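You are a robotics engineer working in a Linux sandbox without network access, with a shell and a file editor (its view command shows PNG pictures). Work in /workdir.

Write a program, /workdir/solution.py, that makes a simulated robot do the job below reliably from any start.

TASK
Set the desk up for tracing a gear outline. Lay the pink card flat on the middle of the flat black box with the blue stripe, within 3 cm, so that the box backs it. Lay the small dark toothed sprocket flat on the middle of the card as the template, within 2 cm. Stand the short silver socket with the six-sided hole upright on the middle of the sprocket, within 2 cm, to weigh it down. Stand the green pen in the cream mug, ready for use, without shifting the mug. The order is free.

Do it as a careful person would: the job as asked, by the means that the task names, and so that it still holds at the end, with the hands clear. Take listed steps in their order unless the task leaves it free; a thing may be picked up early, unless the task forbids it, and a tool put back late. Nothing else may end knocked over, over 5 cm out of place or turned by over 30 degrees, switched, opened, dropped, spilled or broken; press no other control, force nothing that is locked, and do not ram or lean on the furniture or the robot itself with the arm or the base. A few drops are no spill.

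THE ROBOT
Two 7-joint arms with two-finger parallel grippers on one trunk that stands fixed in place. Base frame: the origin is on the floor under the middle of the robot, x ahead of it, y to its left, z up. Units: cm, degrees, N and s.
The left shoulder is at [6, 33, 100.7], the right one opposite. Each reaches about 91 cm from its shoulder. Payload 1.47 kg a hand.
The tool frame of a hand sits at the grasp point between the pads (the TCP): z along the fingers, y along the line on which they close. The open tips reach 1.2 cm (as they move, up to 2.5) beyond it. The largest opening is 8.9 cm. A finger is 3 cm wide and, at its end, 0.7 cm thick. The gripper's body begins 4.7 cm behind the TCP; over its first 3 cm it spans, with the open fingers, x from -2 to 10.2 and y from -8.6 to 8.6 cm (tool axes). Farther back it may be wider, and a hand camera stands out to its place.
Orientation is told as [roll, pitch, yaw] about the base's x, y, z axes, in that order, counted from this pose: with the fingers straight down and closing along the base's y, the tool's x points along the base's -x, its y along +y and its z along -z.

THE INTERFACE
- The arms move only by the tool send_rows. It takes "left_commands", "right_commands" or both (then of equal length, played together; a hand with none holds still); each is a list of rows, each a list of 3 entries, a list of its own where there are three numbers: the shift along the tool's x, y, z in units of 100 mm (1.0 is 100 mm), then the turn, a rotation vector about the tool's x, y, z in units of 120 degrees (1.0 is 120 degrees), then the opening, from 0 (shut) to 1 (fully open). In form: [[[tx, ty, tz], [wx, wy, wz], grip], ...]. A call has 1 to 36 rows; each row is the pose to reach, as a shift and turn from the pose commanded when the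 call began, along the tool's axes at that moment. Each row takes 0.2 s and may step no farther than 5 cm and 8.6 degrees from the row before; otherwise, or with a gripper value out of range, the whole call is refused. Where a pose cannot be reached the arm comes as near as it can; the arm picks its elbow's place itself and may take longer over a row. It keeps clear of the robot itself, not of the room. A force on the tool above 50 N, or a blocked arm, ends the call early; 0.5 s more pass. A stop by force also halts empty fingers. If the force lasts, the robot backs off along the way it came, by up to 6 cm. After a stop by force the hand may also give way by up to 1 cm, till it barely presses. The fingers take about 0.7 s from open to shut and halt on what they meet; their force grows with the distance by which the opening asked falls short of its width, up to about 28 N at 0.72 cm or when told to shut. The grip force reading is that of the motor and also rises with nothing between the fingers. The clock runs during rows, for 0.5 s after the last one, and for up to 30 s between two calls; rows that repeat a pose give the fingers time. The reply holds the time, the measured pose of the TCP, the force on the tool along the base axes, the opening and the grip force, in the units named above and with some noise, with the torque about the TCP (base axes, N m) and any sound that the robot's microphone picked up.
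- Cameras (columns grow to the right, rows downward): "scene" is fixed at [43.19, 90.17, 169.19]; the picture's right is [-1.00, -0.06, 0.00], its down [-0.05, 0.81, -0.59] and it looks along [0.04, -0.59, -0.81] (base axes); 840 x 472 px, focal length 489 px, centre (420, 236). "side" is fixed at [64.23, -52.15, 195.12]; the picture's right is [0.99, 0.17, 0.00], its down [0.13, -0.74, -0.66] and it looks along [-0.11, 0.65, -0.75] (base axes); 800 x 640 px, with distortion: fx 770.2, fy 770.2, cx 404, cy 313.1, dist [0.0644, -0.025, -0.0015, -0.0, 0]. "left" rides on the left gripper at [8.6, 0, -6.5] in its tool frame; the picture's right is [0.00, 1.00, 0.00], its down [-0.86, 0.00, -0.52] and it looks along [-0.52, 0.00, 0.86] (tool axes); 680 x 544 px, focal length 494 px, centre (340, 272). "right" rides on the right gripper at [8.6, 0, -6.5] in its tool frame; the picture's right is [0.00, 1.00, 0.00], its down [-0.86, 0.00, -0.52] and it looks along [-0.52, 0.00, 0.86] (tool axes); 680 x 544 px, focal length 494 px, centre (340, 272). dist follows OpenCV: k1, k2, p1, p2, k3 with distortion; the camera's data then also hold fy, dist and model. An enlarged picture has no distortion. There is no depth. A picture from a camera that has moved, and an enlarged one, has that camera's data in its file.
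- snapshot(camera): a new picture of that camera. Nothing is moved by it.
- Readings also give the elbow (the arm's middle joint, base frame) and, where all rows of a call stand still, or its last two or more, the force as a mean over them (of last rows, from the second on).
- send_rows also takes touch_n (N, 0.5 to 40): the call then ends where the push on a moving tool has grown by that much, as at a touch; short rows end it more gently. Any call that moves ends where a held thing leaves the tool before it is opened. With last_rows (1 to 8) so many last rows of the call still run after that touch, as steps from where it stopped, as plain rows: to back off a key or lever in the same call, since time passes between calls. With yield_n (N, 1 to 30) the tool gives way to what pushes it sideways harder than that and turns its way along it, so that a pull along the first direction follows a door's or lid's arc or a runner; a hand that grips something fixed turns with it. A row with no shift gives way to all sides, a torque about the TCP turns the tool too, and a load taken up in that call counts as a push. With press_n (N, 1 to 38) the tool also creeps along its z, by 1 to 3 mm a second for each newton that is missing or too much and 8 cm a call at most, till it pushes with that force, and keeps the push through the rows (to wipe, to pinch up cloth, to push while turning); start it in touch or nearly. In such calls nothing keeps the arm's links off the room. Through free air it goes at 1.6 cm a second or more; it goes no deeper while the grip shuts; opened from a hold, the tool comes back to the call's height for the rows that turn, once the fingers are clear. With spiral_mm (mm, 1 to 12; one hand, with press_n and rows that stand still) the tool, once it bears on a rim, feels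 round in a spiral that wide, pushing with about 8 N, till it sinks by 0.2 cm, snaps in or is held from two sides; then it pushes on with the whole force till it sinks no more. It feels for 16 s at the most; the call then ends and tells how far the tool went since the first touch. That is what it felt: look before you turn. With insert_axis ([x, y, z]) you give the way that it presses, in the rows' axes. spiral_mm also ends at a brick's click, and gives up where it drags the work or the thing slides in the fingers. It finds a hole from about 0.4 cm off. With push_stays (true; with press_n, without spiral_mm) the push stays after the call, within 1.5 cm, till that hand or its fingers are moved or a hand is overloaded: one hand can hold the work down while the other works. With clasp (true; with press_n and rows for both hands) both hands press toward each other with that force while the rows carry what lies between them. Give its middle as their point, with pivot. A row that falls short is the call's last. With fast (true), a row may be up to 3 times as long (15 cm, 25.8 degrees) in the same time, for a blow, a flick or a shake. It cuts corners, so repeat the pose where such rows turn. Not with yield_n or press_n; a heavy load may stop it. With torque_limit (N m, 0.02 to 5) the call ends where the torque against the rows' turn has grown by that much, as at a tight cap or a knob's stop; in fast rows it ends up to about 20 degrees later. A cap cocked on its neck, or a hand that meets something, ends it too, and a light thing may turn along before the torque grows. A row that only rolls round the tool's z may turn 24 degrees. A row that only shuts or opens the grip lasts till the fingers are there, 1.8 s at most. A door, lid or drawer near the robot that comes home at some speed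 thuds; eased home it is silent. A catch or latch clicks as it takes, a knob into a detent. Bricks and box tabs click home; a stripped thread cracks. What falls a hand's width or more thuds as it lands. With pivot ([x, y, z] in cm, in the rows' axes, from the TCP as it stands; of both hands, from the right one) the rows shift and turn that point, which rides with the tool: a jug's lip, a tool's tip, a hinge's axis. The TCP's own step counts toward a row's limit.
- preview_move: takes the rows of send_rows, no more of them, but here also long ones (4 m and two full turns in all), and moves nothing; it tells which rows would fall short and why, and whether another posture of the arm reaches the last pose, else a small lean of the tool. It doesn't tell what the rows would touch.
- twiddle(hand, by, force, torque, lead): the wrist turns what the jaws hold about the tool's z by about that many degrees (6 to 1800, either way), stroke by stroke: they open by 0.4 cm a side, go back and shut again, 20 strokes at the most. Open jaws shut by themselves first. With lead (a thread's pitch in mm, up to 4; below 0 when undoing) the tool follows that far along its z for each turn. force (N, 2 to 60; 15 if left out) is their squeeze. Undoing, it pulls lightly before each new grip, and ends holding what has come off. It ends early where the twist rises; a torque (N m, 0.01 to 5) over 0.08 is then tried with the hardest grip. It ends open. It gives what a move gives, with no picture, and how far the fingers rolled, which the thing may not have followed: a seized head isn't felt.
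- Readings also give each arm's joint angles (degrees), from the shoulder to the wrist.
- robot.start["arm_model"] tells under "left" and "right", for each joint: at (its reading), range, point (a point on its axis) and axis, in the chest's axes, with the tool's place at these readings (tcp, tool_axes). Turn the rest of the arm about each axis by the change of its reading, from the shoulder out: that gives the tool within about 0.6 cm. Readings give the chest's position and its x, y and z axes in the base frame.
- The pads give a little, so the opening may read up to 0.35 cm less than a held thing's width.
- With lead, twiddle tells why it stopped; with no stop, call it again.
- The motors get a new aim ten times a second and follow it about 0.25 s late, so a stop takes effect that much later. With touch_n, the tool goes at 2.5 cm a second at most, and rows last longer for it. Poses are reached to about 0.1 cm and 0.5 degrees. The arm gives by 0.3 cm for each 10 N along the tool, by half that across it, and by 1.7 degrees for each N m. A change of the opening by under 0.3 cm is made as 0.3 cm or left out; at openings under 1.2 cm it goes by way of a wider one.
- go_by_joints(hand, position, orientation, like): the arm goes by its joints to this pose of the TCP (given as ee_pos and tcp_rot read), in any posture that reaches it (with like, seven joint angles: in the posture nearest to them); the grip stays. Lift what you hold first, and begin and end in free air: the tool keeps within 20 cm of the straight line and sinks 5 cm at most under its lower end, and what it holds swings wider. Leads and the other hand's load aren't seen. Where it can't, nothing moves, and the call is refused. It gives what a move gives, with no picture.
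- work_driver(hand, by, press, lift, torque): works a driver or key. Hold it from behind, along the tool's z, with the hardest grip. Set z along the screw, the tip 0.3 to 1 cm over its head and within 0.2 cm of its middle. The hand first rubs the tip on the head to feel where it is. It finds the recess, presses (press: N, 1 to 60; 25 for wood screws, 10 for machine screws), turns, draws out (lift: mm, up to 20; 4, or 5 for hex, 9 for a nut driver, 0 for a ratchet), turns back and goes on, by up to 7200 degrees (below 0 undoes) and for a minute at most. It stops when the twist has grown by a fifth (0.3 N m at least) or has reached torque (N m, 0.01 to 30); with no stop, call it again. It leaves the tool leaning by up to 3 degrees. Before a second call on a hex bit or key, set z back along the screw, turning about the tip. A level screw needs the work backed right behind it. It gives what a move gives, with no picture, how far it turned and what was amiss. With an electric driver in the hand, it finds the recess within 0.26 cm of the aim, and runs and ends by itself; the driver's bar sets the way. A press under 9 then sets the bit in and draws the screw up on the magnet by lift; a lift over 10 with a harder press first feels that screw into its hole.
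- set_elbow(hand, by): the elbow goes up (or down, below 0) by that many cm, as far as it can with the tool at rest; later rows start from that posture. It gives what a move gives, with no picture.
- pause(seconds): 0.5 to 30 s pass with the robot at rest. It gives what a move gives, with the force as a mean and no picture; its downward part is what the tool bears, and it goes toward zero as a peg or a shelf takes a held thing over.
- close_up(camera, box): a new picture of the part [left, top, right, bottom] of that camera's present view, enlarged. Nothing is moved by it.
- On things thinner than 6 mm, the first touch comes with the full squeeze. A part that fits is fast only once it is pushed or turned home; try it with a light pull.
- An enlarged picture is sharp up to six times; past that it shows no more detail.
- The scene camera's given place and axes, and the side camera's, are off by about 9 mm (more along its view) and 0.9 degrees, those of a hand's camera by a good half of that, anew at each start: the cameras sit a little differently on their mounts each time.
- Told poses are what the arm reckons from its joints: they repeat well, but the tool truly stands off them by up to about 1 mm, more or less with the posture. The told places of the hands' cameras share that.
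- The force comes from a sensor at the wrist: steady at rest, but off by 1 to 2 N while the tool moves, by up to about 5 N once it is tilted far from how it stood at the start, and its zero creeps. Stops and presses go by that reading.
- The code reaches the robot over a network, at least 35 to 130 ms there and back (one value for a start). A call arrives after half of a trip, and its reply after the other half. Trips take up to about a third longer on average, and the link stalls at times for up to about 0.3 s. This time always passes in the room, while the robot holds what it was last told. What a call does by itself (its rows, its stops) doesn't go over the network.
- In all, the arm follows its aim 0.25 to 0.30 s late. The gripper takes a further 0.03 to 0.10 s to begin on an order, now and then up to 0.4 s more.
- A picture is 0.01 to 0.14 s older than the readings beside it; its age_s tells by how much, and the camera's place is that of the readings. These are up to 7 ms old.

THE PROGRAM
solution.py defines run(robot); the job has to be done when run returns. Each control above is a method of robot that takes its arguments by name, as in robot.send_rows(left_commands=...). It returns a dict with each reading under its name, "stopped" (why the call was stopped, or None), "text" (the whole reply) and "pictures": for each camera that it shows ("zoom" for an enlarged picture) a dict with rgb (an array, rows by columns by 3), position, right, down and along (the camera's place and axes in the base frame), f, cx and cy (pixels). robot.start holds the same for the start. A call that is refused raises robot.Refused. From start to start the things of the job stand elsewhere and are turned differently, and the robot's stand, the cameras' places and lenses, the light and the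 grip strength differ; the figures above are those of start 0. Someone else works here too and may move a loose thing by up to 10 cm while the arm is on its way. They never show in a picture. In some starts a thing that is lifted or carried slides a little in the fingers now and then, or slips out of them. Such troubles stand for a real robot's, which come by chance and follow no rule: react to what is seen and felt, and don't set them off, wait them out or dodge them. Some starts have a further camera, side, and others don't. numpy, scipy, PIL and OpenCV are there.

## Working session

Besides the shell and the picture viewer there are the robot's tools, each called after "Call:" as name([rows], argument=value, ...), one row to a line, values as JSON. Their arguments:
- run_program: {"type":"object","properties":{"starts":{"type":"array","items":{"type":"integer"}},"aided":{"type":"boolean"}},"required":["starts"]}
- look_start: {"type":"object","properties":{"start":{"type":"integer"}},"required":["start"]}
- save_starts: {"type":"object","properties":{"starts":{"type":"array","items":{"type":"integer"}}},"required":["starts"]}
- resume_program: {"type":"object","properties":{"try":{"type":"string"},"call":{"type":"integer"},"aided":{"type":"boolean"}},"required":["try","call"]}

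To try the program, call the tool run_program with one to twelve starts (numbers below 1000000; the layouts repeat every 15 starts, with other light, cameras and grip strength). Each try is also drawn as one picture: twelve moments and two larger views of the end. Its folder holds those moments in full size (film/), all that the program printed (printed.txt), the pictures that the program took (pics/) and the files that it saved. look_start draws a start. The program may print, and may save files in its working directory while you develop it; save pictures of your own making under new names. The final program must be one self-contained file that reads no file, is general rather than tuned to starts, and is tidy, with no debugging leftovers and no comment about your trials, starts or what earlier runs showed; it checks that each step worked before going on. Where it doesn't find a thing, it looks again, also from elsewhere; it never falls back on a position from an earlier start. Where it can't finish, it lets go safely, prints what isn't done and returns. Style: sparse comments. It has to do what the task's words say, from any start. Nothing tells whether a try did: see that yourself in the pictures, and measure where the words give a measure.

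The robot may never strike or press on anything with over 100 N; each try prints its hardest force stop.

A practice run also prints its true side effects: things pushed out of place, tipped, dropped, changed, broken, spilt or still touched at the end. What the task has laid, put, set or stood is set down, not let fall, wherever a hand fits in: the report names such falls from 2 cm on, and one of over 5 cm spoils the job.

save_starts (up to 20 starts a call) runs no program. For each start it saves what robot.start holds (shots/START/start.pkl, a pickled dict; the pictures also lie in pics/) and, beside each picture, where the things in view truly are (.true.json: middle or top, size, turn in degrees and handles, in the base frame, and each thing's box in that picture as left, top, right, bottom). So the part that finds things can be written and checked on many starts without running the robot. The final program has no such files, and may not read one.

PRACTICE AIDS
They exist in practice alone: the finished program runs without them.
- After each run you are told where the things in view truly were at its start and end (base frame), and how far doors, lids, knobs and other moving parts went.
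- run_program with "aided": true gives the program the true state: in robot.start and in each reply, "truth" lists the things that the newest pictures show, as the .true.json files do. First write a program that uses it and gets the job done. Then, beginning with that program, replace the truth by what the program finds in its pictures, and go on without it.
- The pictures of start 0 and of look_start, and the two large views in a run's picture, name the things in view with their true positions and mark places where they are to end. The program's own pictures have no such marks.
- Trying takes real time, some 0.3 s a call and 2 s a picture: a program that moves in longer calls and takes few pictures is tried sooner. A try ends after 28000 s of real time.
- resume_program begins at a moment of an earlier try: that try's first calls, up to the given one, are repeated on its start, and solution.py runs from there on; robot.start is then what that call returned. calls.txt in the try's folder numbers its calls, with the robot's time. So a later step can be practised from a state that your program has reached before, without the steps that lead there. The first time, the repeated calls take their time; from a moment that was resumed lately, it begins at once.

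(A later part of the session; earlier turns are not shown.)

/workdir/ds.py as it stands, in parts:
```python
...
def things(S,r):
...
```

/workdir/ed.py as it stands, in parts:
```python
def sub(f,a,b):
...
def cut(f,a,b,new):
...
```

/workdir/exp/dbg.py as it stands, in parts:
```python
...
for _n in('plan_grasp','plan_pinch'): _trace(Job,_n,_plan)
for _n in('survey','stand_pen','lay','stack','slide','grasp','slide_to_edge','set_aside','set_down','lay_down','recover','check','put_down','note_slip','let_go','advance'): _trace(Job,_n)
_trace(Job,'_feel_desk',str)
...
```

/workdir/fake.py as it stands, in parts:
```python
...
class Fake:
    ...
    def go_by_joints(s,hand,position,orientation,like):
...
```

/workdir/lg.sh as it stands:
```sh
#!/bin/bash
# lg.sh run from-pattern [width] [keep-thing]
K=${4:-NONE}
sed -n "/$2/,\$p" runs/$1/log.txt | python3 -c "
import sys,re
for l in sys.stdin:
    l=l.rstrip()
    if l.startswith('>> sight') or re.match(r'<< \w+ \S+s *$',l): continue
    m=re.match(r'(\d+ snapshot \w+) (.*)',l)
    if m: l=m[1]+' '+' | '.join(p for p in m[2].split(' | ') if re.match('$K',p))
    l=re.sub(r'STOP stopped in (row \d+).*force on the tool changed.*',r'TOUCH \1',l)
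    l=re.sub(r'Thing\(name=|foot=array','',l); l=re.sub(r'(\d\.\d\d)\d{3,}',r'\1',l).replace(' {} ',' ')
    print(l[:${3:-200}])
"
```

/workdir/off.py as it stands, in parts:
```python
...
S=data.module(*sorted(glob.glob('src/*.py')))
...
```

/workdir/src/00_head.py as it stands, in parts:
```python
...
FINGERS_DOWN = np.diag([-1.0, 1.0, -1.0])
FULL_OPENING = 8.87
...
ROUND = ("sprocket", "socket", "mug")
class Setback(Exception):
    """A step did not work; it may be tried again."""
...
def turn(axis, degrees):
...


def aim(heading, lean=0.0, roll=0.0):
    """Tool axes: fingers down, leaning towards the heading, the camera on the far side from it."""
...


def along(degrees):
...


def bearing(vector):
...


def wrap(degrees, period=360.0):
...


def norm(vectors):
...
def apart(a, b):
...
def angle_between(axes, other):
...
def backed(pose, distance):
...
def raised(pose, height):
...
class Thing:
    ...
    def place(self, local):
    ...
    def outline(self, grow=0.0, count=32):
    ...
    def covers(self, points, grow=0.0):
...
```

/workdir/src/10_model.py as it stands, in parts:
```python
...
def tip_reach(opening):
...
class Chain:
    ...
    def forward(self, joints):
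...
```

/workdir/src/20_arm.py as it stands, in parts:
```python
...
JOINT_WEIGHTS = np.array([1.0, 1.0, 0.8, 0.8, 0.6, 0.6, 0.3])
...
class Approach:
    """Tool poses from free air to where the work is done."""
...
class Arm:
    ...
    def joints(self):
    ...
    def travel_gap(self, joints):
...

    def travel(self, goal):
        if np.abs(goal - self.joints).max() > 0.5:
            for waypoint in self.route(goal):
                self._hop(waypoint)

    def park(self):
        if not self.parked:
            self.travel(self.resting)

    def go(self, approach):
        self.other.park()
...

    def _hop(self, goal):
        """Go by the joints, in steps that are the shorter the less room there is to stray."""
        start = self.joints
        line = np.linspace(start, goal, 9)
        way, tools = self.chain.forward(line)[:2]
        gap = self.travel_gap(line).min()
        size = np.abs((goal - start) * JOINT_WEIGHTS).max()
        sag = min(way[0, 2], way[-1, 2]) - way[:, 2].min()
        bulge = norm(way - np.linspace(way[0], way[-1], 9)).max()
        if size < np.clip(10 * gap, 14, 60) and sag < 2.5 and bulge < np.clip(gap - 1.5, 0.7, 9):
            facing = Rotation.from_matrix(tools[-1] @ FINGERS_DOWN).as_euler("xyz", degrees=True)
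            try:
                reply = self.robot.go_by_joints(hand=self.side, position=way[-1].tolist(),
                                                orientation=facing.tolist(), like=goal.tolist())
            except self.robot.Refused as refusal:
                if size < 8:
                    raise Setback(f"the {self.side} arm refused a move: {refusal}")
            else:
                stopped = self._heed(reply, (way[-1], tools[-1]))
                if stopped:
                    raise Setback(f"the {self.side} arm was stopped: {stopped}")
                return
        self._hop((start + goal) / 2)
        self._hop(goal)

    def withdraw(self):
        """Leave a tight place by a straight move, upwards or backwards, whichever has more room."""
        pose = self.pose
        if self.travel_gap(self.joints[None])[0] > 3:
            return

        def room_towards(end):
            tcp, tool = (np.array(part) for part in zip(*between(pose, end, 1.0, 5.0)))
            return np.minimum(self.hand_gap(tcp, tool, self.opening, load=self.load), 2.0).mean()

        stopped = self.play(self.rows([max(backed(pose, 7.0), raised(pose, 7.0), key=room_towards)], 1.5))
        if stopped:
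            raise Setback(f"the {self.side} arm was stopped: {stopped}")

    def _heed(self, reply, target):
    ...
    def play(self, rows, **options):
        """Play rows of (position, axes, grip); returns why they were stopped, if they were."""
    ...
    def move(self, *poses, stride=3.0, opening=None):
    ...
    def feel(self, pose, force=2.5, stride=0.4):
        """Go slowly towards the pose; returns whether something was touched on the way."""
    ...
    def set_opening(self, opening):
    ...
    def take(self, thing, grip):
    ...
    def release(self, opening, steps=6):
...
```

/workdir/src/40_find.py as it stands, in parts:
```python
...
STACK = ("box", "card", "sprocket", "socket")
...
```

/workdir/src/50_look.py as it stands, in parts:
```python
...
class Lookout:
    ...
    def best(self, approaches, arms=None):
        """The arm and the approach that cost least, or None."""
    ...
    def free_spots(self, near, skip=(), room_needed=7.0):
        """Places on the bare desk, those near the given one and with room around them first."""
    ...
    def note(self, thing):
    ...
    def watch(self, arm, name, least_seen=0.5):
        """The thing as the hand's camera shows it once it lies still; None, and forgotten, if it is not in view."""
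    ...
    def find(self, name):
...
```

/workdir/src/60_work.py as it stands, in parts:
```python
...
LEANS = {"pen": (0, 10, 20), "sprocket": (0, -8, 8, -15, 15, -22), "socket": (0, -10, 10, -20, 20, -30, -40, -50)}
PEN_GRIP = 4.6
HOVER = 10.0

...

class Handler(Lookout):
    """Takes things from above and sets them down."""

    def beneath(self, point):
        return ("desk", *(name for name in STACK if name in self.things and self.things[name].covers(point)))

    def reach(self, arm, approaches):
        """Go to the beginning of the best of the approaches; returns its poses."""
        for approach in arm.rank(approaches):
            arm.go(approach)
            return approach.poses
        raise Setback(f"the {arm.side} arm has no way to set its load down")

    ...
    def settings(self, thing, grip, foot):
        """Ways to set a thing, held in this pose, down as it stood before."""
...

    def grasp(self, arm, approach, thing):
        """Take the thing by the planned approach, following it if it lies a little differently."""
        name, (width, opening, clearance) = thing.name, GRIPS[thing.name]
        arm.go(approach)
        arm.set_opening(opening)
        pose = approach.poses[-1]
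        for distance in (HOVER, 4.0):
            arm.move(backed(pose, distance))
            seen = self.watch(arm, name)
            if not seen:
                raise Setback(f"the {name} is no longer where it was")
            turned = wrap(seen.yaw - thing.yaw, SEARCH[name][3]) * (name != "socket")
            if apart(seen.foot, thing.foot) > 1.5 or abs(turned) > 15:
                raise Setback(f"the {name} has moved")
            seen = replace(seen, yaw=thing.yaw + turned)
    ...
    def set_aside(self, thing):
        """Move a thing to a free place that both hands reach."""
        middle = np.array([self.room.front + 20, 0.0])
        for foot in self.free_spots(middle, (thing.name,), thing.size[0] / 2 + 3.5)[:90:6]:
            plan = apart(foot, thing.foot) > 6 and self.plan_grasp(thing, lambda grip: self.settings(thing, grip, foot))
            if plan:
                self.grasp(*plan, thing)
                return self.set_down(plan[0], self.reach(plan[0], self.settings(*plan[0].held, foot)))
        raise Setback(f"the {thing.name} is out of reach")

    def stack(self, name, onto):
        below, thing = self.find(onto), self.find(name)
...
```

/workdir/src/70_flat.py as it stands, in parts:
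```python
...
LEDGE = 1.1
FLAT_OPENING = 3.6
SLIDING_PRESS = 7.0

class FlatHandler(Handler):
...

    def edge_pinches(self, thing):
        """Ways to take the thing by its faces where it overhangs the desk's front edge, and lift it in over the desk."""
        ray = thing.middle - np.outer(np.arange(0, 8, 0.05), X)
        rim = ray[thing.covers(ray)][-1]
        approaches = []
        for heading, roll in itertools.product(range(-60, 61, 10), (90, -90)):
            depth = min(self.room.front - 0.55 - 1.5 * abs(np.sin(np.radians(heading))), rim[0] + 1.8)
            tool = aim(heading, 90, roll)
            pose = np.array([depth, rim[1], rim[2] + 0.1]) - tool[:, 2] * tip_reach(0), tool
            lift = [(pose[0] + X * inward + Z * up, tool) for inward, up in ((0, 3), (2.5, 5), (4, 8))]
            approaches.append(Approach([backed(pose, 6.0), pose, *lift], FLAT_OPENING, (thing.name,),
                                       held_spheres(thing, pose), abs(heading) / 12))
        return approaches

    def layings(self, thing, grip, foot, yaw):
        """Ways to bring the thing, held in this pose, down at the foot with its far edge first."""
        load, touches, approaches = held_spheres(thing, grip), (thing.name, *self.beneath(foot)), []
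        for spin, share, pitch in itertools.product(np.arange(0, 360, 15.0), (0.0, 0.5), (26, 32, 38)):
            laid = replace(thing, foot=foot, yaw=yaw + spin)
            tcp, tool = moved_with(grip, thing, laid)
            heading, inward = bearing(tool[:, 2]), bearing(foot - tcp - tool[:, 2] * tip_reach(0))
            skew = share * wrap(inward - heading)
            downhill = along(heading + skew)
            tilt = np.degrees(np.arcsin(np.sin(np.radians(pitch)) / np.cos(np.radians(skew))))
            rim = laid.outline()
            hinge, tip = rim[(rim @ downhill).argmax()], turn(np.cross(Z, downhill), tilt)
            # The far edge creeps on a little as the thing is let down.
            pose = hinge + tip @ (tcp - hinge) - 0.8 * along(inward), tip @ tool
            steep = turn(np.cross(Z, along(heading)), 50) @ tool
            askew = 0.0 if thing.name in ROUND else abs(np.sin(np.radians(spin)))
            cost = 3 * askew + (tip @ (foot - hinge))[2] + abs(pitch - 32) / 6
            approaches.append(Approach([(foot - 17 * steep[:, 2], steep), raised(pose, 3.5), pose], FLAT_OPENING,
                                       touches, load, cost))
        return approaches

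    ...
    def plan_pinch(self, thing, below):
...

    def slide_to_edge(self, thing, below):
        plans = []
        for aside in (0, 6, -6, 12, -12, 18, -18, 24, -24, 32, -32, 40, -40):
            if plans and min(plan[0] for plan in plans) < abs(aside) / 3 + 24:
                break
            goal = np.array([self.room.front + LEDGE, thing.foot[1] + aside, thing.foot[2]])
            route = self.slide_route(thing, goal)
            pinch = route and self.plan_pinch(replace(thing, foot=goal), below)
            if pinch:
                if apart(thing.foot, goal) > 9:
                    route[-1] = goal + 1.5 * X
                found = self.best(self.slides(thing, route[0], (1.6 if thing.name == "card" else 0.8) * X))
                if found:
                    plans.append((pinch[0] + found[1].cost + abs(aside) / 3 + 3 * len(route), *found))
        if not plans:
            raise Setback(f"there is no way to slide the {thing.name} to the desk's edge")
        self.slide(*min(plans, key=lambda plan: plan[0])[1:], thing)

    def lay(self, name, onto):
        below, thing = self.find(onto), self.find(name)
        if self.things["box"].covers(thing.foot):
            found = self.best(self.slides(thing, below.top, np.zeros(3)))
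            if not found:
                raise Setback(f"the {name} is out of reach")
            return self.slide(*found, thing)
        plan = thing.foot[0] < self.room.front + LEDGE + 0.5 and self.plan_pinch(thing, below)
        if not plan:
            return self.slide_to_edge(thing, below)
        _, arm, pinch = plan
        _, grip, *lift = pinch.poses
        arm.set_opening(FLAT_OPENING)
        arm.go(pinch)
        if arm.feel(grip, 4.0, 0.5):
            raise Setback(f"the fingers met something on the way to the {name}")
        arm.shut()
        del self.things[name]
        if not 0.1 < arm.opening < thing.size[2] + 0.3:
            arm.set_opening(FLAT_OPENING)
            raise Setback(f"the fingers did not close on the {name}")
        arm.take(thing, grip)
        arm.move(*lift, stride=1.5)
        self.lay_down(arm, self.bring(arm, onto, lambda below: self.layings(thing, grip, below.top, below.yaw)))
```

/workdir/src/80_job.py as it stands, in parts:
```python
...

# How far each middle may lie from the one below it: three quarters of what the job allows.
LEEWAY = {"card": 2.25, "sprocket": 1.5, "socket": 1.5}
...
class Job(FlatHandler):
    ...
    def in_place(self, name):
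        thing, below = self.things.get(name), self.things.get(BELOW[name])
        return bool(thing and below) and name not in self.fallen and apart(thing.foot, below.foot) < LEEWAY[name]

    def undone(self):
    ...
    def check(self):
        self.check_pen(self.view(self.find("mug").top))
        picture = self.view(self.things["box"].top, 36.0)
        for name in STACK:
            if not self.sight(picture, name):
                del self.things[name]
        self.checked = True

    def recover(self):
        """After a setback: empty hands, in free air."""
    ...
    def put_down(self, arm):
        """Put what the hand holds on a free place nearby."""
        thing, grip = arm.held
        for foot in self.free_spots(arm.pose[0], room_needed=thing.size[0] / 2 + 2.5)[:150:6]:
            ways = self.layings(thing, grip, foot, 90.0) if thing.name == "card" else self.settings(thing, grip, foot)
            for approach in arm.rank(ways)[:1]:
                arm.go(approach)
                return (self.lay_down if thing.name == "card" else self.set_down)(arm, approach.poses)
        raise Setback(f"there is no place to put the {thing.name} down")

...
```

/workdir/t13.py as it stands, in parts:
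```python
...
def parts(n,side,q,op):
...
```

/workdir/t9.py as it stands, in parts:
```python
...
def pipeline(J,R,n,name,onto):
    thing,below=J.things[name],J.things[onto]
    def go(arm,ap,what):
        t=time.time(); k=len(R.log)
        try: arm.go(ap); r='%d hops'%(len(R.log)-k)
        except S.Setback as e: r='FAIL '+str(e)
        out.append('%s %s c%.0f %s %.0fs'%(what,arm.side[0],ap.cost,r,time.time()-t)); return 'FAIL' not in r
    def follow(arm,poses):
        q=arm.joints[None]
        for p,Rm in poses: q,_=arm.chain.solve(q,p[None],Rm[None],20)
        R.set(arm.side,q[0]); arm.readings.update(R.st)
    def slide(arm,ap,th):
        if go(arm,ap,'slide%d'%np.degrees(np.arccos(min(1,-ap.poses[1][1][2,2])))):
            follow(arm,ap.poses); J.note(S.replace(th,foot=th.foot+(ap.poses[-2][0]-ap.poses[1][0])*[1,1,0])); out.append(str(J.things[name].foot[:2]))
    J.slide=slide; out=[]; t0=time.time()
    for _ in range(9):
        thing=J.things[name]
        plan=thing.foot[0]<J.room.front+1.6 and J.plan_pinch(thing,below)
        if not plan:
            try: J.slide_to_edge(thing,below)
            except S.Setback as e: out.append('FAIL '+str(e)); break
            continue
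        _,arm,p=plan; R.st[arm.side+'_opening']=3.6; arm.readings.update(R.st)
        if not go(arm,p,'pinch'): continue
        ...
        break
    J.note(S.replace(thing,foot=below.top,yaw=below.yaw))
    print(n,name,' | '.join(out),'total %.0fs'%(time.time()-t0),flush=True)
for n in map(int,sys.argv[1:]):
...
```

```bash
cd /workdir && python3 - <<'EOF'
from ed import *
cut('20_arm.py','    def travel(self, goal):','    def park(self):','''    def travel(self, goal):
        tcp, tool = (part[0] for part in self.chain.forward(goal)[:2])
        for _ in range(6):
            if np.abs(goal - self.joints).max() < 0.5 or all(self._hop(waypoint) for waypoint in self.route(goal)):
                return
            if norm(self.pose[0] - tcp) < 0.7 and angle_between(self.pose[1], tool) < 2.0:
                return
        raise Setback(f"the {self.side} arm did not arrive")

''')
cut('20_arm.py','    def _hop(self, goal):','    def withdraw(self):','''    def _hop(self, goal):
        """Go in steps that are the shorter the less room there is to stray; returns whether the posture was kept."""
        start = self.joints
        line = np.linspace(start, goal, 9)
        way, tools = self.chain.forward(line)[:2]
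        gap = self.travel_gap(line).min()
        size = np.abs((goal - start) * JOINT_WEIGHTS).max()
        sag = min(way[0, 2], way[-1, 2]) - way[:, 2].min()
        bulge = norm(way - np.linspace(way[0], way[-1], 9)).max()
        short = size < np.clip(10 * gap, 14, 60) and sag < 2.5 and bulge < np.clip(gap - 1.5, 0.7, 9)
        if not (short and self._by_joints(goal, way[-1], tools[-1])):
            if not short or size > 20:
                return self._hop((start + goal) / 2) and self._hop(goal)
            self.move(*zip(way[1:], tools[1:]))
        return np.abs((goal - self.joints) * JOINT_WEIGHTS).max() < 10

    def _by_joints(self, joints, tcp, tool):
        """Returns whether the robot took the move on; close to itself it only follows rows."""
        facing = Rotation.from_matrix(tool @ FINGERS_DOWN).as_euler("xyz", degrees=True)
        try:
            reply = self.robot.go_by_joints(hand=self.side, position=tcp.tolist(), orientation=facing.tolist(),
                                            like=joints.tolist())
        except self.robot.Refused:
            return False
        stopped = self._heed(reply, (tcp, tool))
        if stopped:
            raise Setback(f"the {self.side} arm was stopped: {stopped}")
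        return True

''')

open('src/55_slide.py','w').write('''# ---------------------------------------------------------------- sliding

HOVER = 10.0
FLAT_OPENING = 3.6
SLIDING_PRESS = 7.0


def tips_on(point, heading, lean, opening):
    """The tool pose whose fingertips come down on the point's level, with the point between their lowest parts."""
    tool, side = aim(heading, lean), 1.0 if lean >= 0 else -1.0
    corner = point - side * along(heading) * np.interp(abs(lean), [0, 12, 45], [1.5, 0.6, 0.0])
    return corner - tool @ [1.5 * side, 0, tip_reach(opening)], tool


def moved_with(pose, before, after):
    """The tool pose that keeps its place on a thing that went from before to after."""
    spin = turn(Z, after.yaw - before.yaw)
    return after.foot + spin @ (pose[0] - before.foot), spin @ pose[1]


def stage(thing, goal, longest):
    """The level step from the thing towards the goal, that long at the most."""
    return (goal - thing.foot) * [1, 1, 0] * min(1.0, longest / max(apart(thing.foot, goal), 0.1))


class Slider(Lookout):
    """Moves low things by pressing on them with both fingertips."""

    def __init__(self, robot):
        super().__init__(robot)
        self.snags = []

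    def beneath(self, point):
        return ("desk", *(name for name in STACK if name in self.things and self.things[name].covers(point)))

    def slide_route(self, thing, goal):
        """Places for the thing's middle on a clear way to the goal, or None."""
        def clear(a, b, margin):
            steps = np.linspace(a, b, 2 + int(apart(a, b)))[:, None] - start + thing.outline() + Z * 0.3
            gaps = self.room.distance(steps, ("desk", thing.name)).min(1)
            return gaps.min() > min(margin, gaps[0 if a is start else -1] - 0.1)

        start = thing.foot
        if clear(start, goal, 1.2):
            return [goal]
        corners = [np.array([x, y, goal[2]]) for x in np.arange(goal[0] + 2, start[0] + 8, 3.0)
                   for y in np.arange(min(goal[1], start[1]) - 18, max(goal[1], start[1]) + 18, 3.0)]
        corners.sort(key=lambda corner: apart(start, corner) + apart(corner, goal))
        return next(([corner, goal] for corner in corners
                     if apart(start, corner) > 3 and clear(start, corner, 1.2) and clear(corner, goal, 2.2)), None)

    def slides(self, thing, goal, inset=0.0):
        """Ways to press on the thing, that far beyond its middle, and draw it one stage towards the goal."""
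        touches, approaches = (thing.name, *self.beneath(thing.foot)), []
        course = along(bearing(goal - thing.foot))
        snagged = sum(max(0.0, course @ tried) ** 2 for place, tried in self.snags if apart(place, thing.foot) < 3)
        spins, leans = ((90, 270), (0,)) if thing.name == "pen" else (range(0, 360, 15), (0, -15, -30))
        for spin, lean in itertools.product(spins, leans):
            steps = np.outer(np.linspace(0, 1, 6), stage(thing, goal, 13.0 if lean else 24.0))
            poses = [tips_on(thing.top + inset * X + step, thing.yaw + spin, lean, FLAT_OPENING) for step in steps]
            askew = 0.0 if thing.name in ROUND else abs(wrap(spin + 90, 180))
            approaches.append(Approach([backed(poses[0], HOVER), *poses, backed(poses[-1], HOVER)], FLAT_OPENING,
                                       touches, cost=askew / 30 + abs(lean) / 4 + 15 * snagged))
        return approaches

    def slide(self, arm, approach, thing):
        name = thing.name
        arm.go(approach)
        arm.set_opening(FLAT_OPENING)
        seen = self.watch(arm, name)
        if not seen or apart(seen.foot, thing.foot) > 1.0:
            raise Setback(f"the {name} is no longer where it was")
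        first, last = moved_with(approach.poses[1], thing, replace(seen, yaw=thing.yaw)), approach.poses[-2]
        arm.move(raised(first, 0.8))
        if not arm.feel(raised(first, -0.6), stride=0.2):
            raise Setback(f"the {name} was not felt")
        rows = [(*arm.commanded, arm.grip)] * 4 + arm.rows([raised(last, arm.commanded[0][2] - last[0][2])], 0.8)
        stopped = arm.play(rows + rows[-1:] * 2, press_n=SLIDING_PRESS)
        meant = (arm.pose[0] - first[0]) * [1, 1, 0]
        after = self.leave(arm, replace(seen, foot=seen.foot + meant))
        if after and apart(after.foot, seen.foot) < 0.5 * norm(meant) - 0.5:
            self.snags.append((after.foot, along(bearing(meant))))
        if stopped:
            raise Setback(f"the {name}'s slide was stopped: {stopped}")

    def leave(self, arm, thing):
        """Lift the fingers off a thing that should now lie so; returns how it does lie."""
        self.fallen.discard(thing.name)
        self.note(thing)
        lifted = raised(arm.commanded, 1.0)
        arm.play(arm.rows([lifted], 0.5))
        arm.move(backed(lifted, HOVER - 1))
        return self.watch(arm, thing.name)


''')
cut('60_work.py','HOVER = 10.0','class Handler','\n\n')
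cut('60_work.py','class Handler','    def reach(','''class Handler(Slider):
    """Takes things from above and sets them down."""

''')
sub('60_work.py','''    def grasp(self, arm, approach, thing):
        """Take the thing by the planned approach, following it if it lies a little differently."""
''','''    def close_on(self, arm, approach, thing):
        """Grip the thing, following it if it lies a little differently; returns how it lies and the tool's pose."""
''')
sub('60_work.py','''        pose = approach.poses[-1]
        for distance''','''        pose = approach.poses[2]
        for distance''')
sub('60_work.py','''        del self.things[name]
        self.fallen.discard(name)
        arm.take(thing, pose)
''','''        return thing, pose

    def grasp(self, arm, approach, thing):
        thing, pose = self.close_on(arm, approach, thing)
        del self.things[thing.name]
        self.fallen.discard(thing.name)
        arm.take(thing, pose)
''')
sub('60_work.py','''        raise Setback(f"the {thing.name} is out of reach")

''','''        if thing.name != "pen":
            raise Setback(f"the {thing.name} is out of reach")
        self.draw_out(thing)

    def draw_out(self, pen):
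        """Slide the pen along itself to where the fingers have room on both sides."""
        for distance in (4, -4, 7, -7, 11, -11, 15, -15, 20, -20, 24, -24):
            there = replace(pen, foot=pen.place(distance * X))
            on_desk = there.outline()[:, 0].min() > self.room.front and len(self.slide_route(pen, there.foot) or ()) == 1
            roomy = [replace(grasp, opening=grasp.opening + 2) for grasp in self.grasps(there, 0)]
            found = on_desk and self.best(roomy) and self.best(self.slides(pen, there.foot))
            if found:
                return self.slide(*found, pen)
        raise Setback("the pen is out of reach")

''')
cut('70_flat.py','FLAT_OPENING = 3.6\n','    def edge_pinches','''# How far beyond its middle it is pressed, so that the fingers stay over the desk.
INSET = {"card": 1.6, "sprocket": 0.8}


class FlatHandler(Handler):
    """Brings a flat thing over the desk's front edge, takes it there by its faces and lays it down."""

    def shifts(self, sprocket, goal, leans=(0,)):
        """Ways to take the sprocket by its rim and bring it one stage towards the goal."""
        steps = np.outer(np.linspace(0.1, 1, 10), stage(sprocket, goal, 40.0))
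        grasps = [grasp for lean in leans for grasp in self.grasps(sprocket, lean)]
        for grasp in grasps:
            tcp, tool = grasp.poses[-1]
            grasp.poses += [(tcp + step, tool) for step in steps] + [backed((tcp + steps[-1], tool), HOVER)]
        return grasps

    def shift(self, arm, approach, sprocket):
        """The hold on the rim is shallow, so the sprocket only just clears the surface and its joins."""
        seen, grip = self.close_on(arm, approach, sprocket)
        goal = sprocket.foot + approach.poses[-2][0] - approach.poses[2][0]
        end = grip[0] + stage(seen, goal, 50.0), grip[1]
        stopped = arm.play(arm.rows([raised(grip, 0.5)], 0.25)) or arm.play(arm.rows([raised(end, 0.5)], 1.3))
        if not stopped:
            arm.play(arm.rows([raised(end, -0.5)], 0.15), touch_n=2.5)
        arm.release(FULL_OPENING, 3)
        self.leave(arm, replace(seen, foot=seen.foot + (arm.pose[0] - grip[0]) * [1, 1, 0]))
        if stopped:
            raise Setback(f"the sprocket's shift was stopped: {stopped}")

''')
sub('70_flat.py','''            askew = 0.0 if thing.name in ROUND else abs(np.sin(np.radians(spin)))
            cost = 3 * askew +''','''            askew = 0.0 if thing.name in ROUND else np.interp(abs(wrap(spin, 180)), [0, 30, 55, 90], [0, 2.5, 7, 4])
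            cost = askew +''')
cut('70_flat.py','    def slide_to_edge','        plan = thing.foot[0] <','''    def bring_to_edge(self, thing, below):
        plans = []
        for aside in (0, 6, -6, 12, -12, 18, -18, 24, -24, 32, -32, 40, -40):
            if plans and min(plan[0] for plan in plans) < abs(aside) / 3 + 24:
                break
            goal = np.array([self.room.front + LEDGE, thing.foot[1] + aside, thing.foot[2]])
            route = self.slide_route(thing, goal)
            pinch = route and self.plan_pinch(replace(thing, foot=goal), below)
            if not pinch:
                continue
            # A long move ends short of the edge; a short slide does the rest.
            far = apart(thing.foot, goal) > 9 or abs(aside) > 0
            route[-1] = goal + 2.0 * X * far
            found = far and thing.name == "sprocket" and self.best(self.shifts(thing, route[0]))
            action = self.shift if found else self.slide
            found = found or self.best(self.slides(thing, route[0], INSET[thing.name]))
            if found:
                plans.append((pinch[0] + found[1].cost + abs(aside) / 3 + 3 * len(route), action, *found))
        if not plans:
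            raise Setback(f"there is no way to bring the {thing.name} to the desk's edge")
        _, action, arm, approach = min(plans, key=lambda plan: plan[0])
        action(arm, approach, thing)

    def nudge(self, thing, goal):
        found = thing.name == "sprocket" and self.best(self.shifts(thing, goal, LEANS["sprocket"]))
        if found:
            return self.shift(*found, thing)
        found = self.best(self.slides(thing, goal))
        if not found:
            raise Setback(f"the {thing.name} is out of reach")
        self.slide(*found, thing)

    def lay(self, name, onto):
        below, thing = self.find(onto), self.find(name)
        if self.things["box"].covers(thing.foot):
            return self.nudge(thing, below.top)
''')
sub('70_flat.py','return self.slide_to_edge(thing, below)','return self.bring_to_edge(thing, below)')
cut('80_job.py','# How far each middle','BELOW =','''# How far each middle may lie from the one below it.
TOLERANCE = {"card": 3.0, "sprocket": 2.0, "socket": 2.0}
''')
sub('80_job.py','''        return bool(thing and below) and name not in self.fallen and apart(thing.foot, below.foot) < LEEWAY[name]
''','''        if not thing or not below or name in self.fallen:
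            return False
        # What already carries something is disturbed only if it has to be.
        laden = any(thing.covers(self.things[other].foot) for other in STACK[STACK.index(name) + 1:]
                    if other in self.things)
        return apart(thing.foot, below.foot) < TOLERANCE[name] * (0.92 if laden else 0.75)
''')
sub('80_job.py','''        for foot in self.free_spots(arm.pose[0], room_needed=thing.size[0] / 2 + 2.5)[:150:6]:
            ways = self.layings(thing, grip, foot, 90.0) if thing.name == "card" else self.settings(thing, grip, foot)
''','''        pinched = abs(grip[1][2, 2]) < 0.3
        for foot in self.free_spots(arm.pose[0], room_needed=thing.size[0] / 2 + 2.5)[:150:6]:
            ways = self.layings(thing, grip, foot, 90.0) if pinched else self.settings(thing, grip, foot)
''')
sub('80_job.py','(self.lay_down if thing.name == "card" else self.set_down)','(self.lay_down if pinched else self.set_down)')
sub('/workdir/exp/dbg.py',"'slide_to_edge',","'bring_to_edge','shift','nudge','draw_out',")
s=open('t9.py').read().replace('slide_to_edge','bring_to_edge').replace("    J.slide=slide;","""    def shift(arm,ap,th):
        if go(arm,ap,'shift'):
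            follow(arm,ap.poses); J.note(S.replace(th,foot=th.foot+(ap.poses[-2][0]-ap.poses[2][0])*[1,1,0])); out.append(str(J.things[name].foot[:2]))
    J.shift=shift; J.slide=slide;""").replace("    J.note(S.replace(thing,foot=below.top","    J.note(S.replace(thing,foot=below.top").replace("    thing,below=J.things[name],J.things[onto]\n","    thing,below=J.things[name],J.things[onto]; f0=thing.foot[:2]\n").replace("print(n,name,","print(n,name,f0,")
open('t9.py','w').write(s)
EOF
./dev.sh; export OMP_NUM_THREADS=1; (python3 t9.py 0 1 2 3 4 5 6 7 > o1.txt 2>&1 &  python3 t9.py 8 9 10 11 12 13 14 > o2.txt 2>&1; wait); cat o1.txt o2.txt
```

```text
0 card [44.9 35.2] slide0 l c3 1 hops 0s | [38.  23.2] | slide0 l c3 1 hops 0s | [36.  23.2] | pinch l c15 5 hops 0s | lay l c6 3 hops 0s total 20s
0 sprocket [66.8  3.9] shift l c4 1 hops 0s | [38.   3.9] | slide0 l c2 1 hops 0s | [36.   3.9] | pinch l c11 5 hops 0s | lay l c6 3 hops 0s total 5s
1 card [30.6  0.2] slide0 r c3 2 hops 0s | [26.2  0.2] | pinch r c13 5 hops 0s | lay r c6 3 hops 0s total 13s
1 sprocket [ 37.1 -27.3] shift l c4 6 hops 0s | [ 28.2 -27.3] | slide0 l c1 1 hops 0s | [ 26.2 -27.3] | pinch l c13 5 hops 0s | lay l c6 6 hops 0s total 10s
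2 card [38.   2.9] slide0 r c3 2 hops 0s | [31.   2.9] | pinch r c12 5 hops 0s | lay r c7 3 hops 0s total 6s
2 sprocket [ 66.7 -22.8] shift r c5 1 hops 0s | [ 33.  -16.8] | slide0 r c3 1 hops 0s | [ 31.  -16.8] | pinch l c12 6 hops 0s | lay l c6 3 hops 0s total 11s
3 card [ 39.6 -17.7] slide0 l c4 4 hops 0s | [ 28.2 -17.7] | slide0 l c2 0 hops 0s | [ 26.2 -17.7] | pinch l c11 5 hops 2s | lay l c8 5 hops 0s total 14s
3 sprocket [ 61.9 -29.2] slide0 r c4 7 hops 0s | [ 37.9 -29.2] | shift r c5 1 hops 0s | [ 28.2 -17.2] | slide0 r c4 1 hops 0s | [ 26.2 -17.2] | pinch l c12 8 hops 0s | lay l c7 2 hops 0s total 27s
4 card [66.6 37.5] slide0 l c4 2 hops 0s | [44.  29.4] | slide0 l c3 1 hops 0s | [33.2 17.4] | slide0 l c3 1 hops 0s | [31.2 17.4] | pinch r c11 7 hops 0s | lay r c8 4 hops 0s total 21s
4 sprocket [ 42.  -15.8] shift r c4 1 hops 0s | [ 33.2 -15.8] | slide0 r c3 1 hops 0s | [ 31.2 -15.8] | pinch l c11 7 hops 0s | lay l c6 2 hops 0s total 8s
5 card [55.2 21.4] slide0 l c4 2 hops 0s | [38.  21.4] | slide0 l c3 1 hops 0s | [36.  21.4] | pinch r c12 8 hops 0s | lay r c7 6 hops 0s total 12s
5 sprocket [ 47.7 -34. ] shift r c4 1 hops 0s | [ 38. -34.] | slide0 r c3 1 hops 0s | [ 36. -34.] | pinch l c15 7 hops 0s | lay l c5 3 hops 0s total 21s
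6 card [29.6  8.1] slide0 r c3 2 hops 0s | [26.2  8.1] | pinch r c12 4 hops 0s | lay r c7 7 hops 0s total 5s
6 sprocket [ 44.5 -37.9] shift r c6 1 hops 0s | [ 28.2 -49.9] | slide0 r c4 1 hops 0s | [ 26.2 -49.9] | pinch r c14 3 hops 0s | lay r c6 6 hops 4s total 25s
7 card [ 47.5 -12.8] slide0 l c4 2 hops 0s | [ 33.  -12.8] | slide0 l c2 1 hops 0s | [ 31.  -12.8] | pinch l c10 5 hops 0s | lay l c10 5 hops 0s total 15s
7 sprocket [ 45.4 -36. ] shift r c4 4 hops 0s | [ 33. -18.] | slide0 r c3 1 hops 0s | [ 31. -18.] | pinch l c12 5 hops 0s | lay l c6 3 hops 0s total 19s
8 card [41.8 28.2] slide0 l c4 1 hops 0s | [36.  28.2] | pinch l c16 4 hops 0s | lay l c6 6 hops 0s total 14s
8 sprocket [ 49.9 -13.9] shift l c3 1 hops 0s | [ 38.  -13.9] | slide0 l c1 1 hops 0s | [ 36.  -13.9] | pinch l c10 5 hops 0s | lay l c6 2 hops 0s total 7s
9 card [33.9 32.3] slide0 l c5 1 hops 0s | [33.  26.3] | slide0 l c5 1 hops 0s | [31.  26.3] | pinch r c13 6 hops 0s | lay r c7 7 hops 0s total 32s
9 sprocket [ 82.7 -18.6] slide29 r c14 2 hops 0s | [ 69.7 -18.6] | shift r c5 2 hops 0s | [ 33.  -12.6] | slide0 r c3 1 hops 0s | [ 31.  -12.6] | pinch l c11 6 hops 0s | lay l c6 2 hops 0s total 39s
10 card [33.8 27.7] slide0 r c4 4 hops 0s | [31.  27.7] | pinch r c13 5 hops 0s | lay r c7 6 hops 0s total 10s
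10 sprocket [ 80.  -14.9] slide29 r c10 1 hops 0s | [ 67.  -14.9] | shift r c5 1 hops 0s | [ 33.  -14.9] | slide0 r c3 1 hops 0s | [ 31.  -14.9] | pinch l c11 5 hops 0s | lay l c6 2 hops 0s total 20s
11 card [37.4 -8.5] slide0 l c3 2 hops 0s | [31.2 -8.5] | pinch l c11 5 hops 0s | lay l c7 6 hops 0s total 6s
11 sprocket [ 58.7 -40.2] shift r c5 4 hops 0s | [ 33.2 -46.2] | slide0 r c4 1 hops 0s | [ 31.2 -46.2] | pinch r c14 4 hops 0s | lay r c6 4 hops 1s total 22s
12 card [45.5 23.7] slide0 l c4 1 hops 0s | [33.  17.7] | slide0 l c4 1 hops 0s | [31.  17.7] | pinch r c11 8 hops 0s | lay r c8 5 hops 0s total 19s
12 sprocket [ 65.9 -31.8] slide15 r c6 1 hops 0s | [ 53.7 -27.3] | slide15 r c6 1 hops 0s | [ 41.2 -23.7] | shift l c4 9 hops 0s | [ 33.  -17.7] | slide0 l c1 1 hops 0s | [ 31.  -17.7] | pinch l c11 4 hops 0s | lay l c6 3 hops 0s total 26s
13 card [61.  23.1] slide0 l c4 2 hops 0s | [37.  23.1] | slide0 l c3 1 hops 0s | [33.2 17.1] | slide0 l c3 1 hops 0s | [31.2 17.1] | pinch r c11 7 hops 0s | lay r c7 5 hops 0s total 21s
13 sprocket [ 79.9 -14.4] slide29 r c11 1 hops 0s | [ 66.9 -14.4] | shift r c4 1 hops 0s | [ 33.2 -14.4] | slide0 r c3 1 hops 0s | [ 31.2 -14.4] | pinch l c11 8 hops 0s | lay l c6 3 hops 0s total 20s
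14 card [28.4  7. ] slide0 r c3 2 hops 0s | [26.2  7. ] | pinch r c13 4 hops 2s | lay r c6 4 hops 0s total 7s
14 sprocket [ 39.3 -37.5] shift r c6 2 hops 0s | [ 28.2 -49.5] | slide0 r c4 1 hops 0s | [ 26.2 -49.5] | pinch r c14 3 hops 0s | lay r c6 5 hops 2s total 28s
```

Call:
run_program(starts=[6,7,14], aided=true)

```text
start 6: the program ran to its end; ended at 360 s after 203 calls; force stops 0; side effects: none; picture: runs/022_start6/film.png
truly, at the start (base frame, cm): index card middle [29.5, 8.1, 82.1], turned -86.0 degrees; drive belt box middle [64.0, 7.1, 84.0], turned -100.0 degrees; thirteen-tooth sprocket middle [44.4, -37.9, 82.3], turned -117.0 degrees; socket middle [64.6, 42.2, 83.8], turned 127.0 degrees; pen middle [45.1, 7.4, 82.5], turned 94.0 degrees; mug middle [51.8, 43.3, 86.7], turned -149.0 degrees; ring binder middle [65.0, 55.0, 97.9], turned -90.0 degrees
truly, at the end (base frame, cm): index card middle [64.0, 7.8, 86.1], turned 171.0 degrees; drive belt box middle [64.0, 7.1, 84.0], turned -100.0 degrees; thirteen-tooth sprocket middle [63.8, 8.6, 86.5], turned -56.0 degrees; socket middle [63.8, 8.6, 88.6], turned 76.0 degrees; pen middle [53.2, 46.4, 89.4], turned -96.0 degrees; mug middle [51.8, 43.3, 86.7], turned -149.0 degrees
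truly, parts that move: key cabinet door turns from 0 (shut) to 105 (open) degrees: 0 at the start, 0 to 0 on the way, 0 at the end; radio volume knob turns from 0 (shut) to 270 (open) degrees: 0 at the start, 0 to 0 on the way, 0 at the end; heater fan turns from 0 (shut) to 360 (open) degrees: 0 at the start, 0 to 0 on the way, 0 at the end; desk chest top drawer slides from 0 (shut) to 416 (open) mm: 0 at the start, 0 to 0 on the way, 0 at the end; desk chest second drawer slides from 0 (shut) to 416 (open) mm: 0 at the start, 0 to 0 on the way, 0 at the end; radio tuning knob turns from 0 (shut) to 270 (open) degrees: 0 at the start, 0 to 0 on the way, 0 at the end; gasket chest top drawer slides from 0 (shut) to 384 (open) mm: 0 at the start, 0 to 0 on the way, 0 at the end; gasket chest second drawer slides from 0 (shut) to 384 (open) mm: 0 at the start, 0 to 0 on the way, 0 at the end
Setback: the socket is no longer where it was
The desk is set up.

start 7: the program ran to its end; ended at 705 s after 476 calls; force stops 0; side effects: job card on the floor; job card was dropped, not set down; index card was let fall 79 cm into its place; picture: runs/022_start7/film.png
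truly, at the start (base frame, cm): index card middle [47.6, -12.8, 82.1], turned -86.0 degrees; drive belt box middle [70.1, -9.6, 84.0], turned -114.0 degrees; thirteen-tooth sprocket middle [45.4, -36.0, 82.3], turned 95.0 degrees; socket middle [58.6, 7.4, 83.8], turned -112.0 degrees; pen middle [56.4, -33.5, 82.5], turned 92.0 degrees; mug middle [44.4, 33.2, 86.7], turned -35.0 degrees
truly, at the end (base frame, cm): 
truly, parts that move: key cabinet door turns from 0 (shut) to 105 (open) degrees: 0 at the start, 0 to 0 on the way, 0 at the end; radio volume knob turns from 0 (shut) to 270 (open) degrees: 0 at the start, 0 to 0 on the way, 0 at the end; radio tuning knob turns from 0 (shut) to 270 (open) degrees: 0 at the start, 0 to 0 on the way, 0 at the end
Setback: the card was not found
Setback: the card was not found
Setback: the card was not found
Setback: the card was not found
Setback: the card was not found
Setback: the card was not found
Setback: the card was not found
Setback: the card was not found
Not done: the card does not lie on the middle of the box; the sprocket does not lie on the middle of the card; the socket does not stand on the middle of the sprocket.

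start 14: the program ran to its end; ended at 327 s after 190 calls; force stops 0; side effects: job card was dropped, not set down; picture: runs/022_start14/film.png
truly, at the start (base frame, cm): index card middle [28.5, 7.0, 82.1], turned -86.0 degrees; drive belt box middle [71.9, -2.3, 84.0], turned 175.0 degrees; thirteen-tooth sprocket middle [39.3, -37.5, 82.3], turned 140.0 degrees; socket middle [48.0, 16.4, 83.8], turned -149.0 degrees; pen middle [50.5, -6.3, 82.5], turned -122.0 degrees; mug middle [42.4, 28.8, 86.7], turned 72.0 degrees
truly, at the end (base frame, cm): index card middle [26.5, -10.7, 82.1], turned -94.0 degrees; drive belt box middle [71.9, -2.3, 84.0], turned 175.0 degrees; thirteen-tooth sprocket middle [39.3, -37.5, 82.3], turned 140.0 degrees; socket middle [48.0, 16.4, 83.8], turned -149.0 degrees; pen middle [41.4, 27.9, 88.5], turned -70.0 degrees; mug middle [42.4, 28.8, 86.7], turned 72.0 degrees
truly, parts that move: radio volume knob turns from 0 (shut) to 270 (open) degrees: 0 at the start, 0 to 0 on the way, 0 at the end; radio tuning knob turns from 0 (shut) to 270 (open) degrees: 0 at the start, 0 to 0 on the way, 0 at the end; key cabinet door turns from 0 (shut) to 105 (open) degrees: 0 at the start, 0 to 0 on the way, 0 at the end
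Setback: the right arm fell short
Setback: the right arm fell short
Setback: the right arm fell short
Setback: the right arm fell short
Setback: the right arm fell short
Setback: the right arm fell short
Setback: no clear way for the right arm
Setback: the right arm fell short
Setback: the right arm fell short
Setback: the card slipped
Setback: the card is no longer where it was
Setback: the left arm fell short
Not done: the card does not lie on the middle of the box; the sprocket does not lie on the middle of the card; the socket does not stand on the middle of the sprocket.
```

```bash
cd /workdir && ./lg.sh 022_start7 '>> lay card' 210 card | head -90
```

```text
>> lay card box
>> bring_to_edge 'card', ([ 47.58, -12.81,  81.94]), yaw=94.0, score=0.96) 'box', ([70.09, -9.61, 81.94]), yaw=336.25, score=0.97)
>> plan_pinch 'card', ([ 31.  , -12.81,  81.94]), yaw=94.0, score=0.96) 'box', ([70.09, -9.61, 81.94]), yaw=336.25, score=0.97)
<< plan_pinch 2.8s ('right', 'cost 12.9 z[ 0.87 -0.5  -0.  ] q[68, 43, 32, 130, -59, 115, -89]')
>> plan_pinch 'card', ([31.  , -6.81, 81.94]), yaw=94.0, score=0.96) 'box', ([70.09, -9.61, 81.94]), yaw=336.25, score=0.97)
<< plan_pinch 2.9s ('right', 'cost 12.7 z[ 0.87 -0.5  -0.  ] q[79, 44, 22, 118, -59, 113, -98]')
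>> plan_pinch 'card', ([ 31.  , -18.81,  81.94]), yaw=94.0, score=0.96) 'box', ([70.09, -9.61, 81.94]), yaw=336.25, score=0.97)
<< plan_pinch 2.8s ('right', 'cost 13.8 z[ 0.77 -0.64 -0.  ] q[62, 42, 33, 132, -54, 113, -86]')
>> slide 'card', ([ 47.58, -12.81,  81.94]), yaw=94.0, score=0.96)
50 t110.6 go_by right 0 [49.17, -12.77, 94.64] [0.0, -0.1, -176.2] F [0.1, -0.1, 0.1] op 2.96 0.0 q [21, 3, 4, 117, 0, 60, 21]  like [25, 3, 0, 117, 0, 60, 21] [ 49.2 -12.8  94.6]
51 t112.4 send_ right 1 [49.17, -12.73, 94.63] [0.1, -0.1, -176.1] F [0.1, -0.1, -0.1] op 3.65 0.0 q [21, 3, 4, 117, 0, 60, 21]
52 snapshot right card [47.6, -12.8, 82.1] y-86.0 t0
<< sight 0.1s 'card', ([ 47.53, -12.72,  81.94]), yaw=93.5, score=0.92)
53 t114.1 send_ right 4 [49.09, -12.71, 85.43] [0.1, -0.1, -176.1] F [0.2, -0.3, 0.0] op 3.65 0.0 q [21, 10, 4, 125, -1, 46, 22]
54 t116.1 send_ right 7 {'touch_n': 2.5} [49.09, -12.74, 84.44] [0.0, -0.1, -176.1] F [0.1, -0.3, 0.6] op 3.65 0.0 q [21, 11, 4, 125, -1, 44, 22] TOUCH row 7
55 t121.7 send_ right 25 {'press_n': 7.0} [34.95, -12.68, 84.44] [0.0, 0.3, -176.1] F [3.8, 0.0, 6.2] op 3.68 0.2 q [26, -11, 9, 151, 2, 40, 29]
56 t122.7 send_ right 2 [34.62, -12.83, 84.97] [0.1, -0.1, -176.1] F [0.1, -0.1, 0.0] op 3.65 0.1 q [26, -12, 9, 151, 3, 41, 29]
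57 t124.1 send_ right 4 [34.9, -12.71, 94.5] [0.0, 0.5, -176.1] F [-0.1, -0.3, -0.4] op 3.65 0.0 q [26, -22, 9, 142, 4, 59, 28]
58 snapshot right
<< sight 0.0s None
59 pause {'seconds': 0.6}
60 snapshot right
<< sight 0.0s None
>> advance card
>> search card
61 t127.7 go_by right 0 [29.9, -10.63, 107.99] [0.0, 30.9, 150.0] F [0.4, -0.3, -0.1] op 3.65 0.0 q [27, -38, 28, 134, -14, 76, 83]
62 t128.9 send_ right 1 [29.91, -10.67, 107.89] [-0.1, 30.9, 149.8] F [0.4, -0.4, 0.0] op 8.88 0.0 q [27, -38, 28, 134, -14, 75, 83]
63 snapshot right
<< sight 0.0s None
64 t130.8 go_by right 0 [39.86, -6.99, 107.89] [-0.2, 30.9, 180.0] F [0.4, -0.1, 0.3] op 8.88 0.1 q [24, -29, 19, 134, -14, 51, 50]
65 snapshot right
<< sight 0.0s None
66 t132.7 go_by right 0 [41.91, -27.57, 107.89] [-0.2, 31.0, 119.8] F [0.2, -0.7, -0.4] op 8.88 0.1 q [12, -29, 12, 131, -26, 75, 89]
67 snapshot right
<< sight 0.0s None
68 t135.1 go_by right 0 [40.43, 15.04, 107.91] [0.0, 31.0, -150.0] F [0.3, -0.1, 0.1] op 8.88 0.2 q [27, 2, 32, 107, -22, 46, 40]
69 snapshot right
<< sight 0.0s None
70 t137.4 go_by right 0 [64.03, -6.88, 106.48] [-0.2, 42.8, -180.0] F [0.7, -0.2, 0.3] op 8.88 0.0 q [13, 7, 15, 108, -40, 32, 56]  like [18, 7, 10, 108, -40, 31, 56] [ 64.1  -7.  106.5]
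71 snapshot right
<< sight 0.0s None
72 t139.7 go_by right 0 [59.64, -32.74, 107.74] [-0.8, 36.9, 134.6] F [0.4, -0.6, -0.3] op 8.88 0.0 q [4, -6, 6, 115, -37, 53, 73]
73 t141.7 go_by right 0 [43.99, -50.93, 107.94] [0.1, 31.0, 90.2] F [0.1, -0.3, -0.2] op 8.88 0.1 q [-7, -18, -2, 123, -33, 73, 90]
74 snapshot right
<< sight 0.0s None
75 t144.1 go_by right 0 [65.34, -26.43, 106.62] [0.1, 42.8, 150.0] F [0.3, -0.3, 0.0] op 8.88 0.1 q [5, 2, 9, 112, -45, 42, 72]
76 snapshot right
<< sight 0.0s None
77 t146.8 go_by right 0 [65.29, 12.18, 106.47] [-0.1, 43.0, -150.1] F [0.4, -0.2, 0.1] op 8.88 0.1 q [17, 29, 27, 84, -34, 31, 30]
78 snapshot right
<< sight 0.0s None
79 t149.0 go_by right 0 [39.35, 32.85, 106.5] [-0.1, 42.8, -120.1] F [0.4, -0.1, 0.4] op 8.88 0.0 q [34, 29, 36, 86, -36, 30, 26]
80 snapshot right
<< sight 0.0s None
81 t150.8 go_by right 0 [64.13, -0.55, 98.78] [0.9, 33.9, -161.9] F [0.5, -0.6, 0.4] op 8.88 0.2 q [16, 18, 16, 104, -26, 28, 32]
82 t151.9 go_by right 0 [67.32, -21.73, 96.5] [-0.2, 30.6, 174.0] F [0.6, -0.2, 0.0] op 8.88 0.1 q [6, 13, 6, 113, -22, 27, 35]
83 t153.7 go_by right 0 [63.18, -41.1, 94.89] [-2.6, 27.5, 148.4] F [0.3, -0.2, -0.1] op 8.88 0.0 q [-3, 7, -3, 122, -19, 26, 40]
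84 t155.5 go_by right 0 [65.3, -50.15, 106.36] [0.0, 43.0, 149.9] F [0.2, -0.4, -0.1] op 8.88 0.0 q [-7, 2, -8, 117, -28, 22, 37]
85 snapshot right
<< sight 0.0s None
86 t158.1 go_by right 0 [48.27, -55.68, 120.28] [4.0, 29.6, 142.8] F [0.4, -0.4, -0.1] op 8.88 0.0 q [-18, -19, -4, 108, -14, 63, 19]
87 t159.7 go_by right 0 [27.42, -45.31, 128.49] [0.0, 15.3, 149.8] F [0.1, 0.3, -0.5] op 8.88 0.0 q [-30, -40, 0, 100, 0, 105, 0]
88 t162.0 go_by left 0 [47.3, 48.54, 124.3] [-7.5, 29.0, -144.9] F [0.0, 0.6, 0.0] op 3.65 0.1 q [-20, -21, 6, 103, -16, 74, 24]
89 t163.4 go_by left 0 [65.23, 36.27, 115.52] [-0.3, 42.8, -150.1] F [0.2, 0.3, 0.7] op 3.65 0.1 q [-16, -3, 18, 106, -31, 44, 49]  like [-10, -3, 12, 106, -31, 43, 49] [ 65.3  36.3 115.5]
90 t165.2 go_by left 0 [65.29, 36.34, 106.52] [0.0, 43.1, -150.1] F [-0.1, 0.5, 0.0] op 3.65 0.0 q [-17, -1, 18, 117, -41, 32, 60]  like [-10, -1, 11, 117, -41, 32, 60] [ 65.3  36.3 106.5]
91 t166.4 send_ left 1 [65.3, 36.34, 106.53] [0.0, 43.1, -150.1] F [-0.1, 0.9, 0.1] op 8.88 0.1 q [-17, -1, 18, 117, -41, 32, 60]
92 snapshot left
<< sight 0.0s None
93 t167.7 go_by left 0 [65.32, 36.28, 115.54] [-0.2, 43.2, -150.5] F [0.6, 0.5, -0.2] op 8.88 0.1 q [-15, -3, 18, 106, -31, 43, 48]
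94 t169.9 go_by left 0 [47.52, 48.2, 124.2] [-8.4, 29.8, -145.3] F [0.3, 0.4, 0.1] op 8.88 0.1 q [-22, -22, 8, 103, -16, 74, 25]
95 t171.5 go_by left 0 [27.44, 45.29, 128.52] [0.2, 15.0, -150.1] F [0.2, 0.0, 0.2] op 8.88 0.0 q [-30, -40, 0, 100, 0, 105, 0]
96 t174.4 go_by right 0 [41.86, -75.52, 108.03] [0.1, 30.9, 120.2] F [0.4, -0.5, -0.2] op 8.88 0.1 q [-41, -7, -7, 117, -11, 39, 18]
97 snapshot right
<< sight 0.0s None
98 t176.1 go_by right 0 [68.76, -70.88, 106.59] [0.4, 42.9, 120.1] F [0.7, -0.2, 0.0] op 8.88 0.1 q [-24, 27, -3, 80, -34, 40, 53]
99 snapshot right
<< sight 0.0s None
100 t178.5 go_by right 0 [48.49, -63.24, 123.16] [5.4, 28.3, 127.8] F [0.2, -0.2, -0.1] op 8.88 0.0 q [-27, -7, -2, 90, -17, 73, 27]
101 t179.9 go_by right 0 [27.41, -45.37, 128.39] [0.3, 15.4, 150.1] F [0.3, -0.3, -0.3] op 8.88 0.1 q [-30, -40, 0, 101, 0, 104, 0]
102 t182.2 go_by left 0 [36.31, 56.21, 119.34] [-2.6, 22.3, -130.8] F [-0.4, 0.4, -0.1] op 8.88 0.1 q [-31, -32, -1, 116, -10, 75, 19]
103 t183.6 go_by left 0 [41.81, 61.5, 107.93] [-0.2, 30.8, -120.3] F [-0.2, 0.6, -0.2] op 8.88 0.0 q [-33, -24, -1, 133, -19, 45, 37]
104 snapshot left
<< sight 0.0s None
105 t186.4 go_by left 0 [50.87, 44.74, 111.33] [-5.1, 28.4, -144.2] F [0.1, 0.5, -0.3] op 8.88 0.0 q [-21, -21, 11, 123, -16, 55, 34]
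106 t187.6 go_by left 0 [54.41, 41.19, 125.63] [11.2, 38.6, -132.3] F [0.1, 0.5, -0.5] op 8.88 0.1 q [-20, -21, 13, 106, -12, 58, 41]
107 t189.9 go_by left 0 [65.07, 43.28, 107.13] [-8.3, 33.4, -118.1] F [0.0, 0.8, -0.1] op 8.88 0.1 q [-7, 17, 11, 86, -38, 75, 77]
108 t191.6 go_by left 0 [70.13, 40.72, 88.32] [-21.0, 62.2, -110.0] F [-0.6, 0.7, 0.0] op 8.88 0.0 q [9, 55, 6, 65, -64, 92, 114]
109 t193.4 go_by left 0 [73.41, 45.72, 99.77] [0.0, 69.2, -90.1] F [-0.9, 0.4, 0.3] op 8.88 0.0 q [9, 51, 0, 58, -68, 91, 111]
110 snapshot left
<< sight 0.0s NoneTraceback (most recent call last):
  File "<string>", line 10, in <module>
    print(l[:210])
    ~~~~~^^^^^^^^^
BrokenPipeError: [Errno 32] Broken pipe
```

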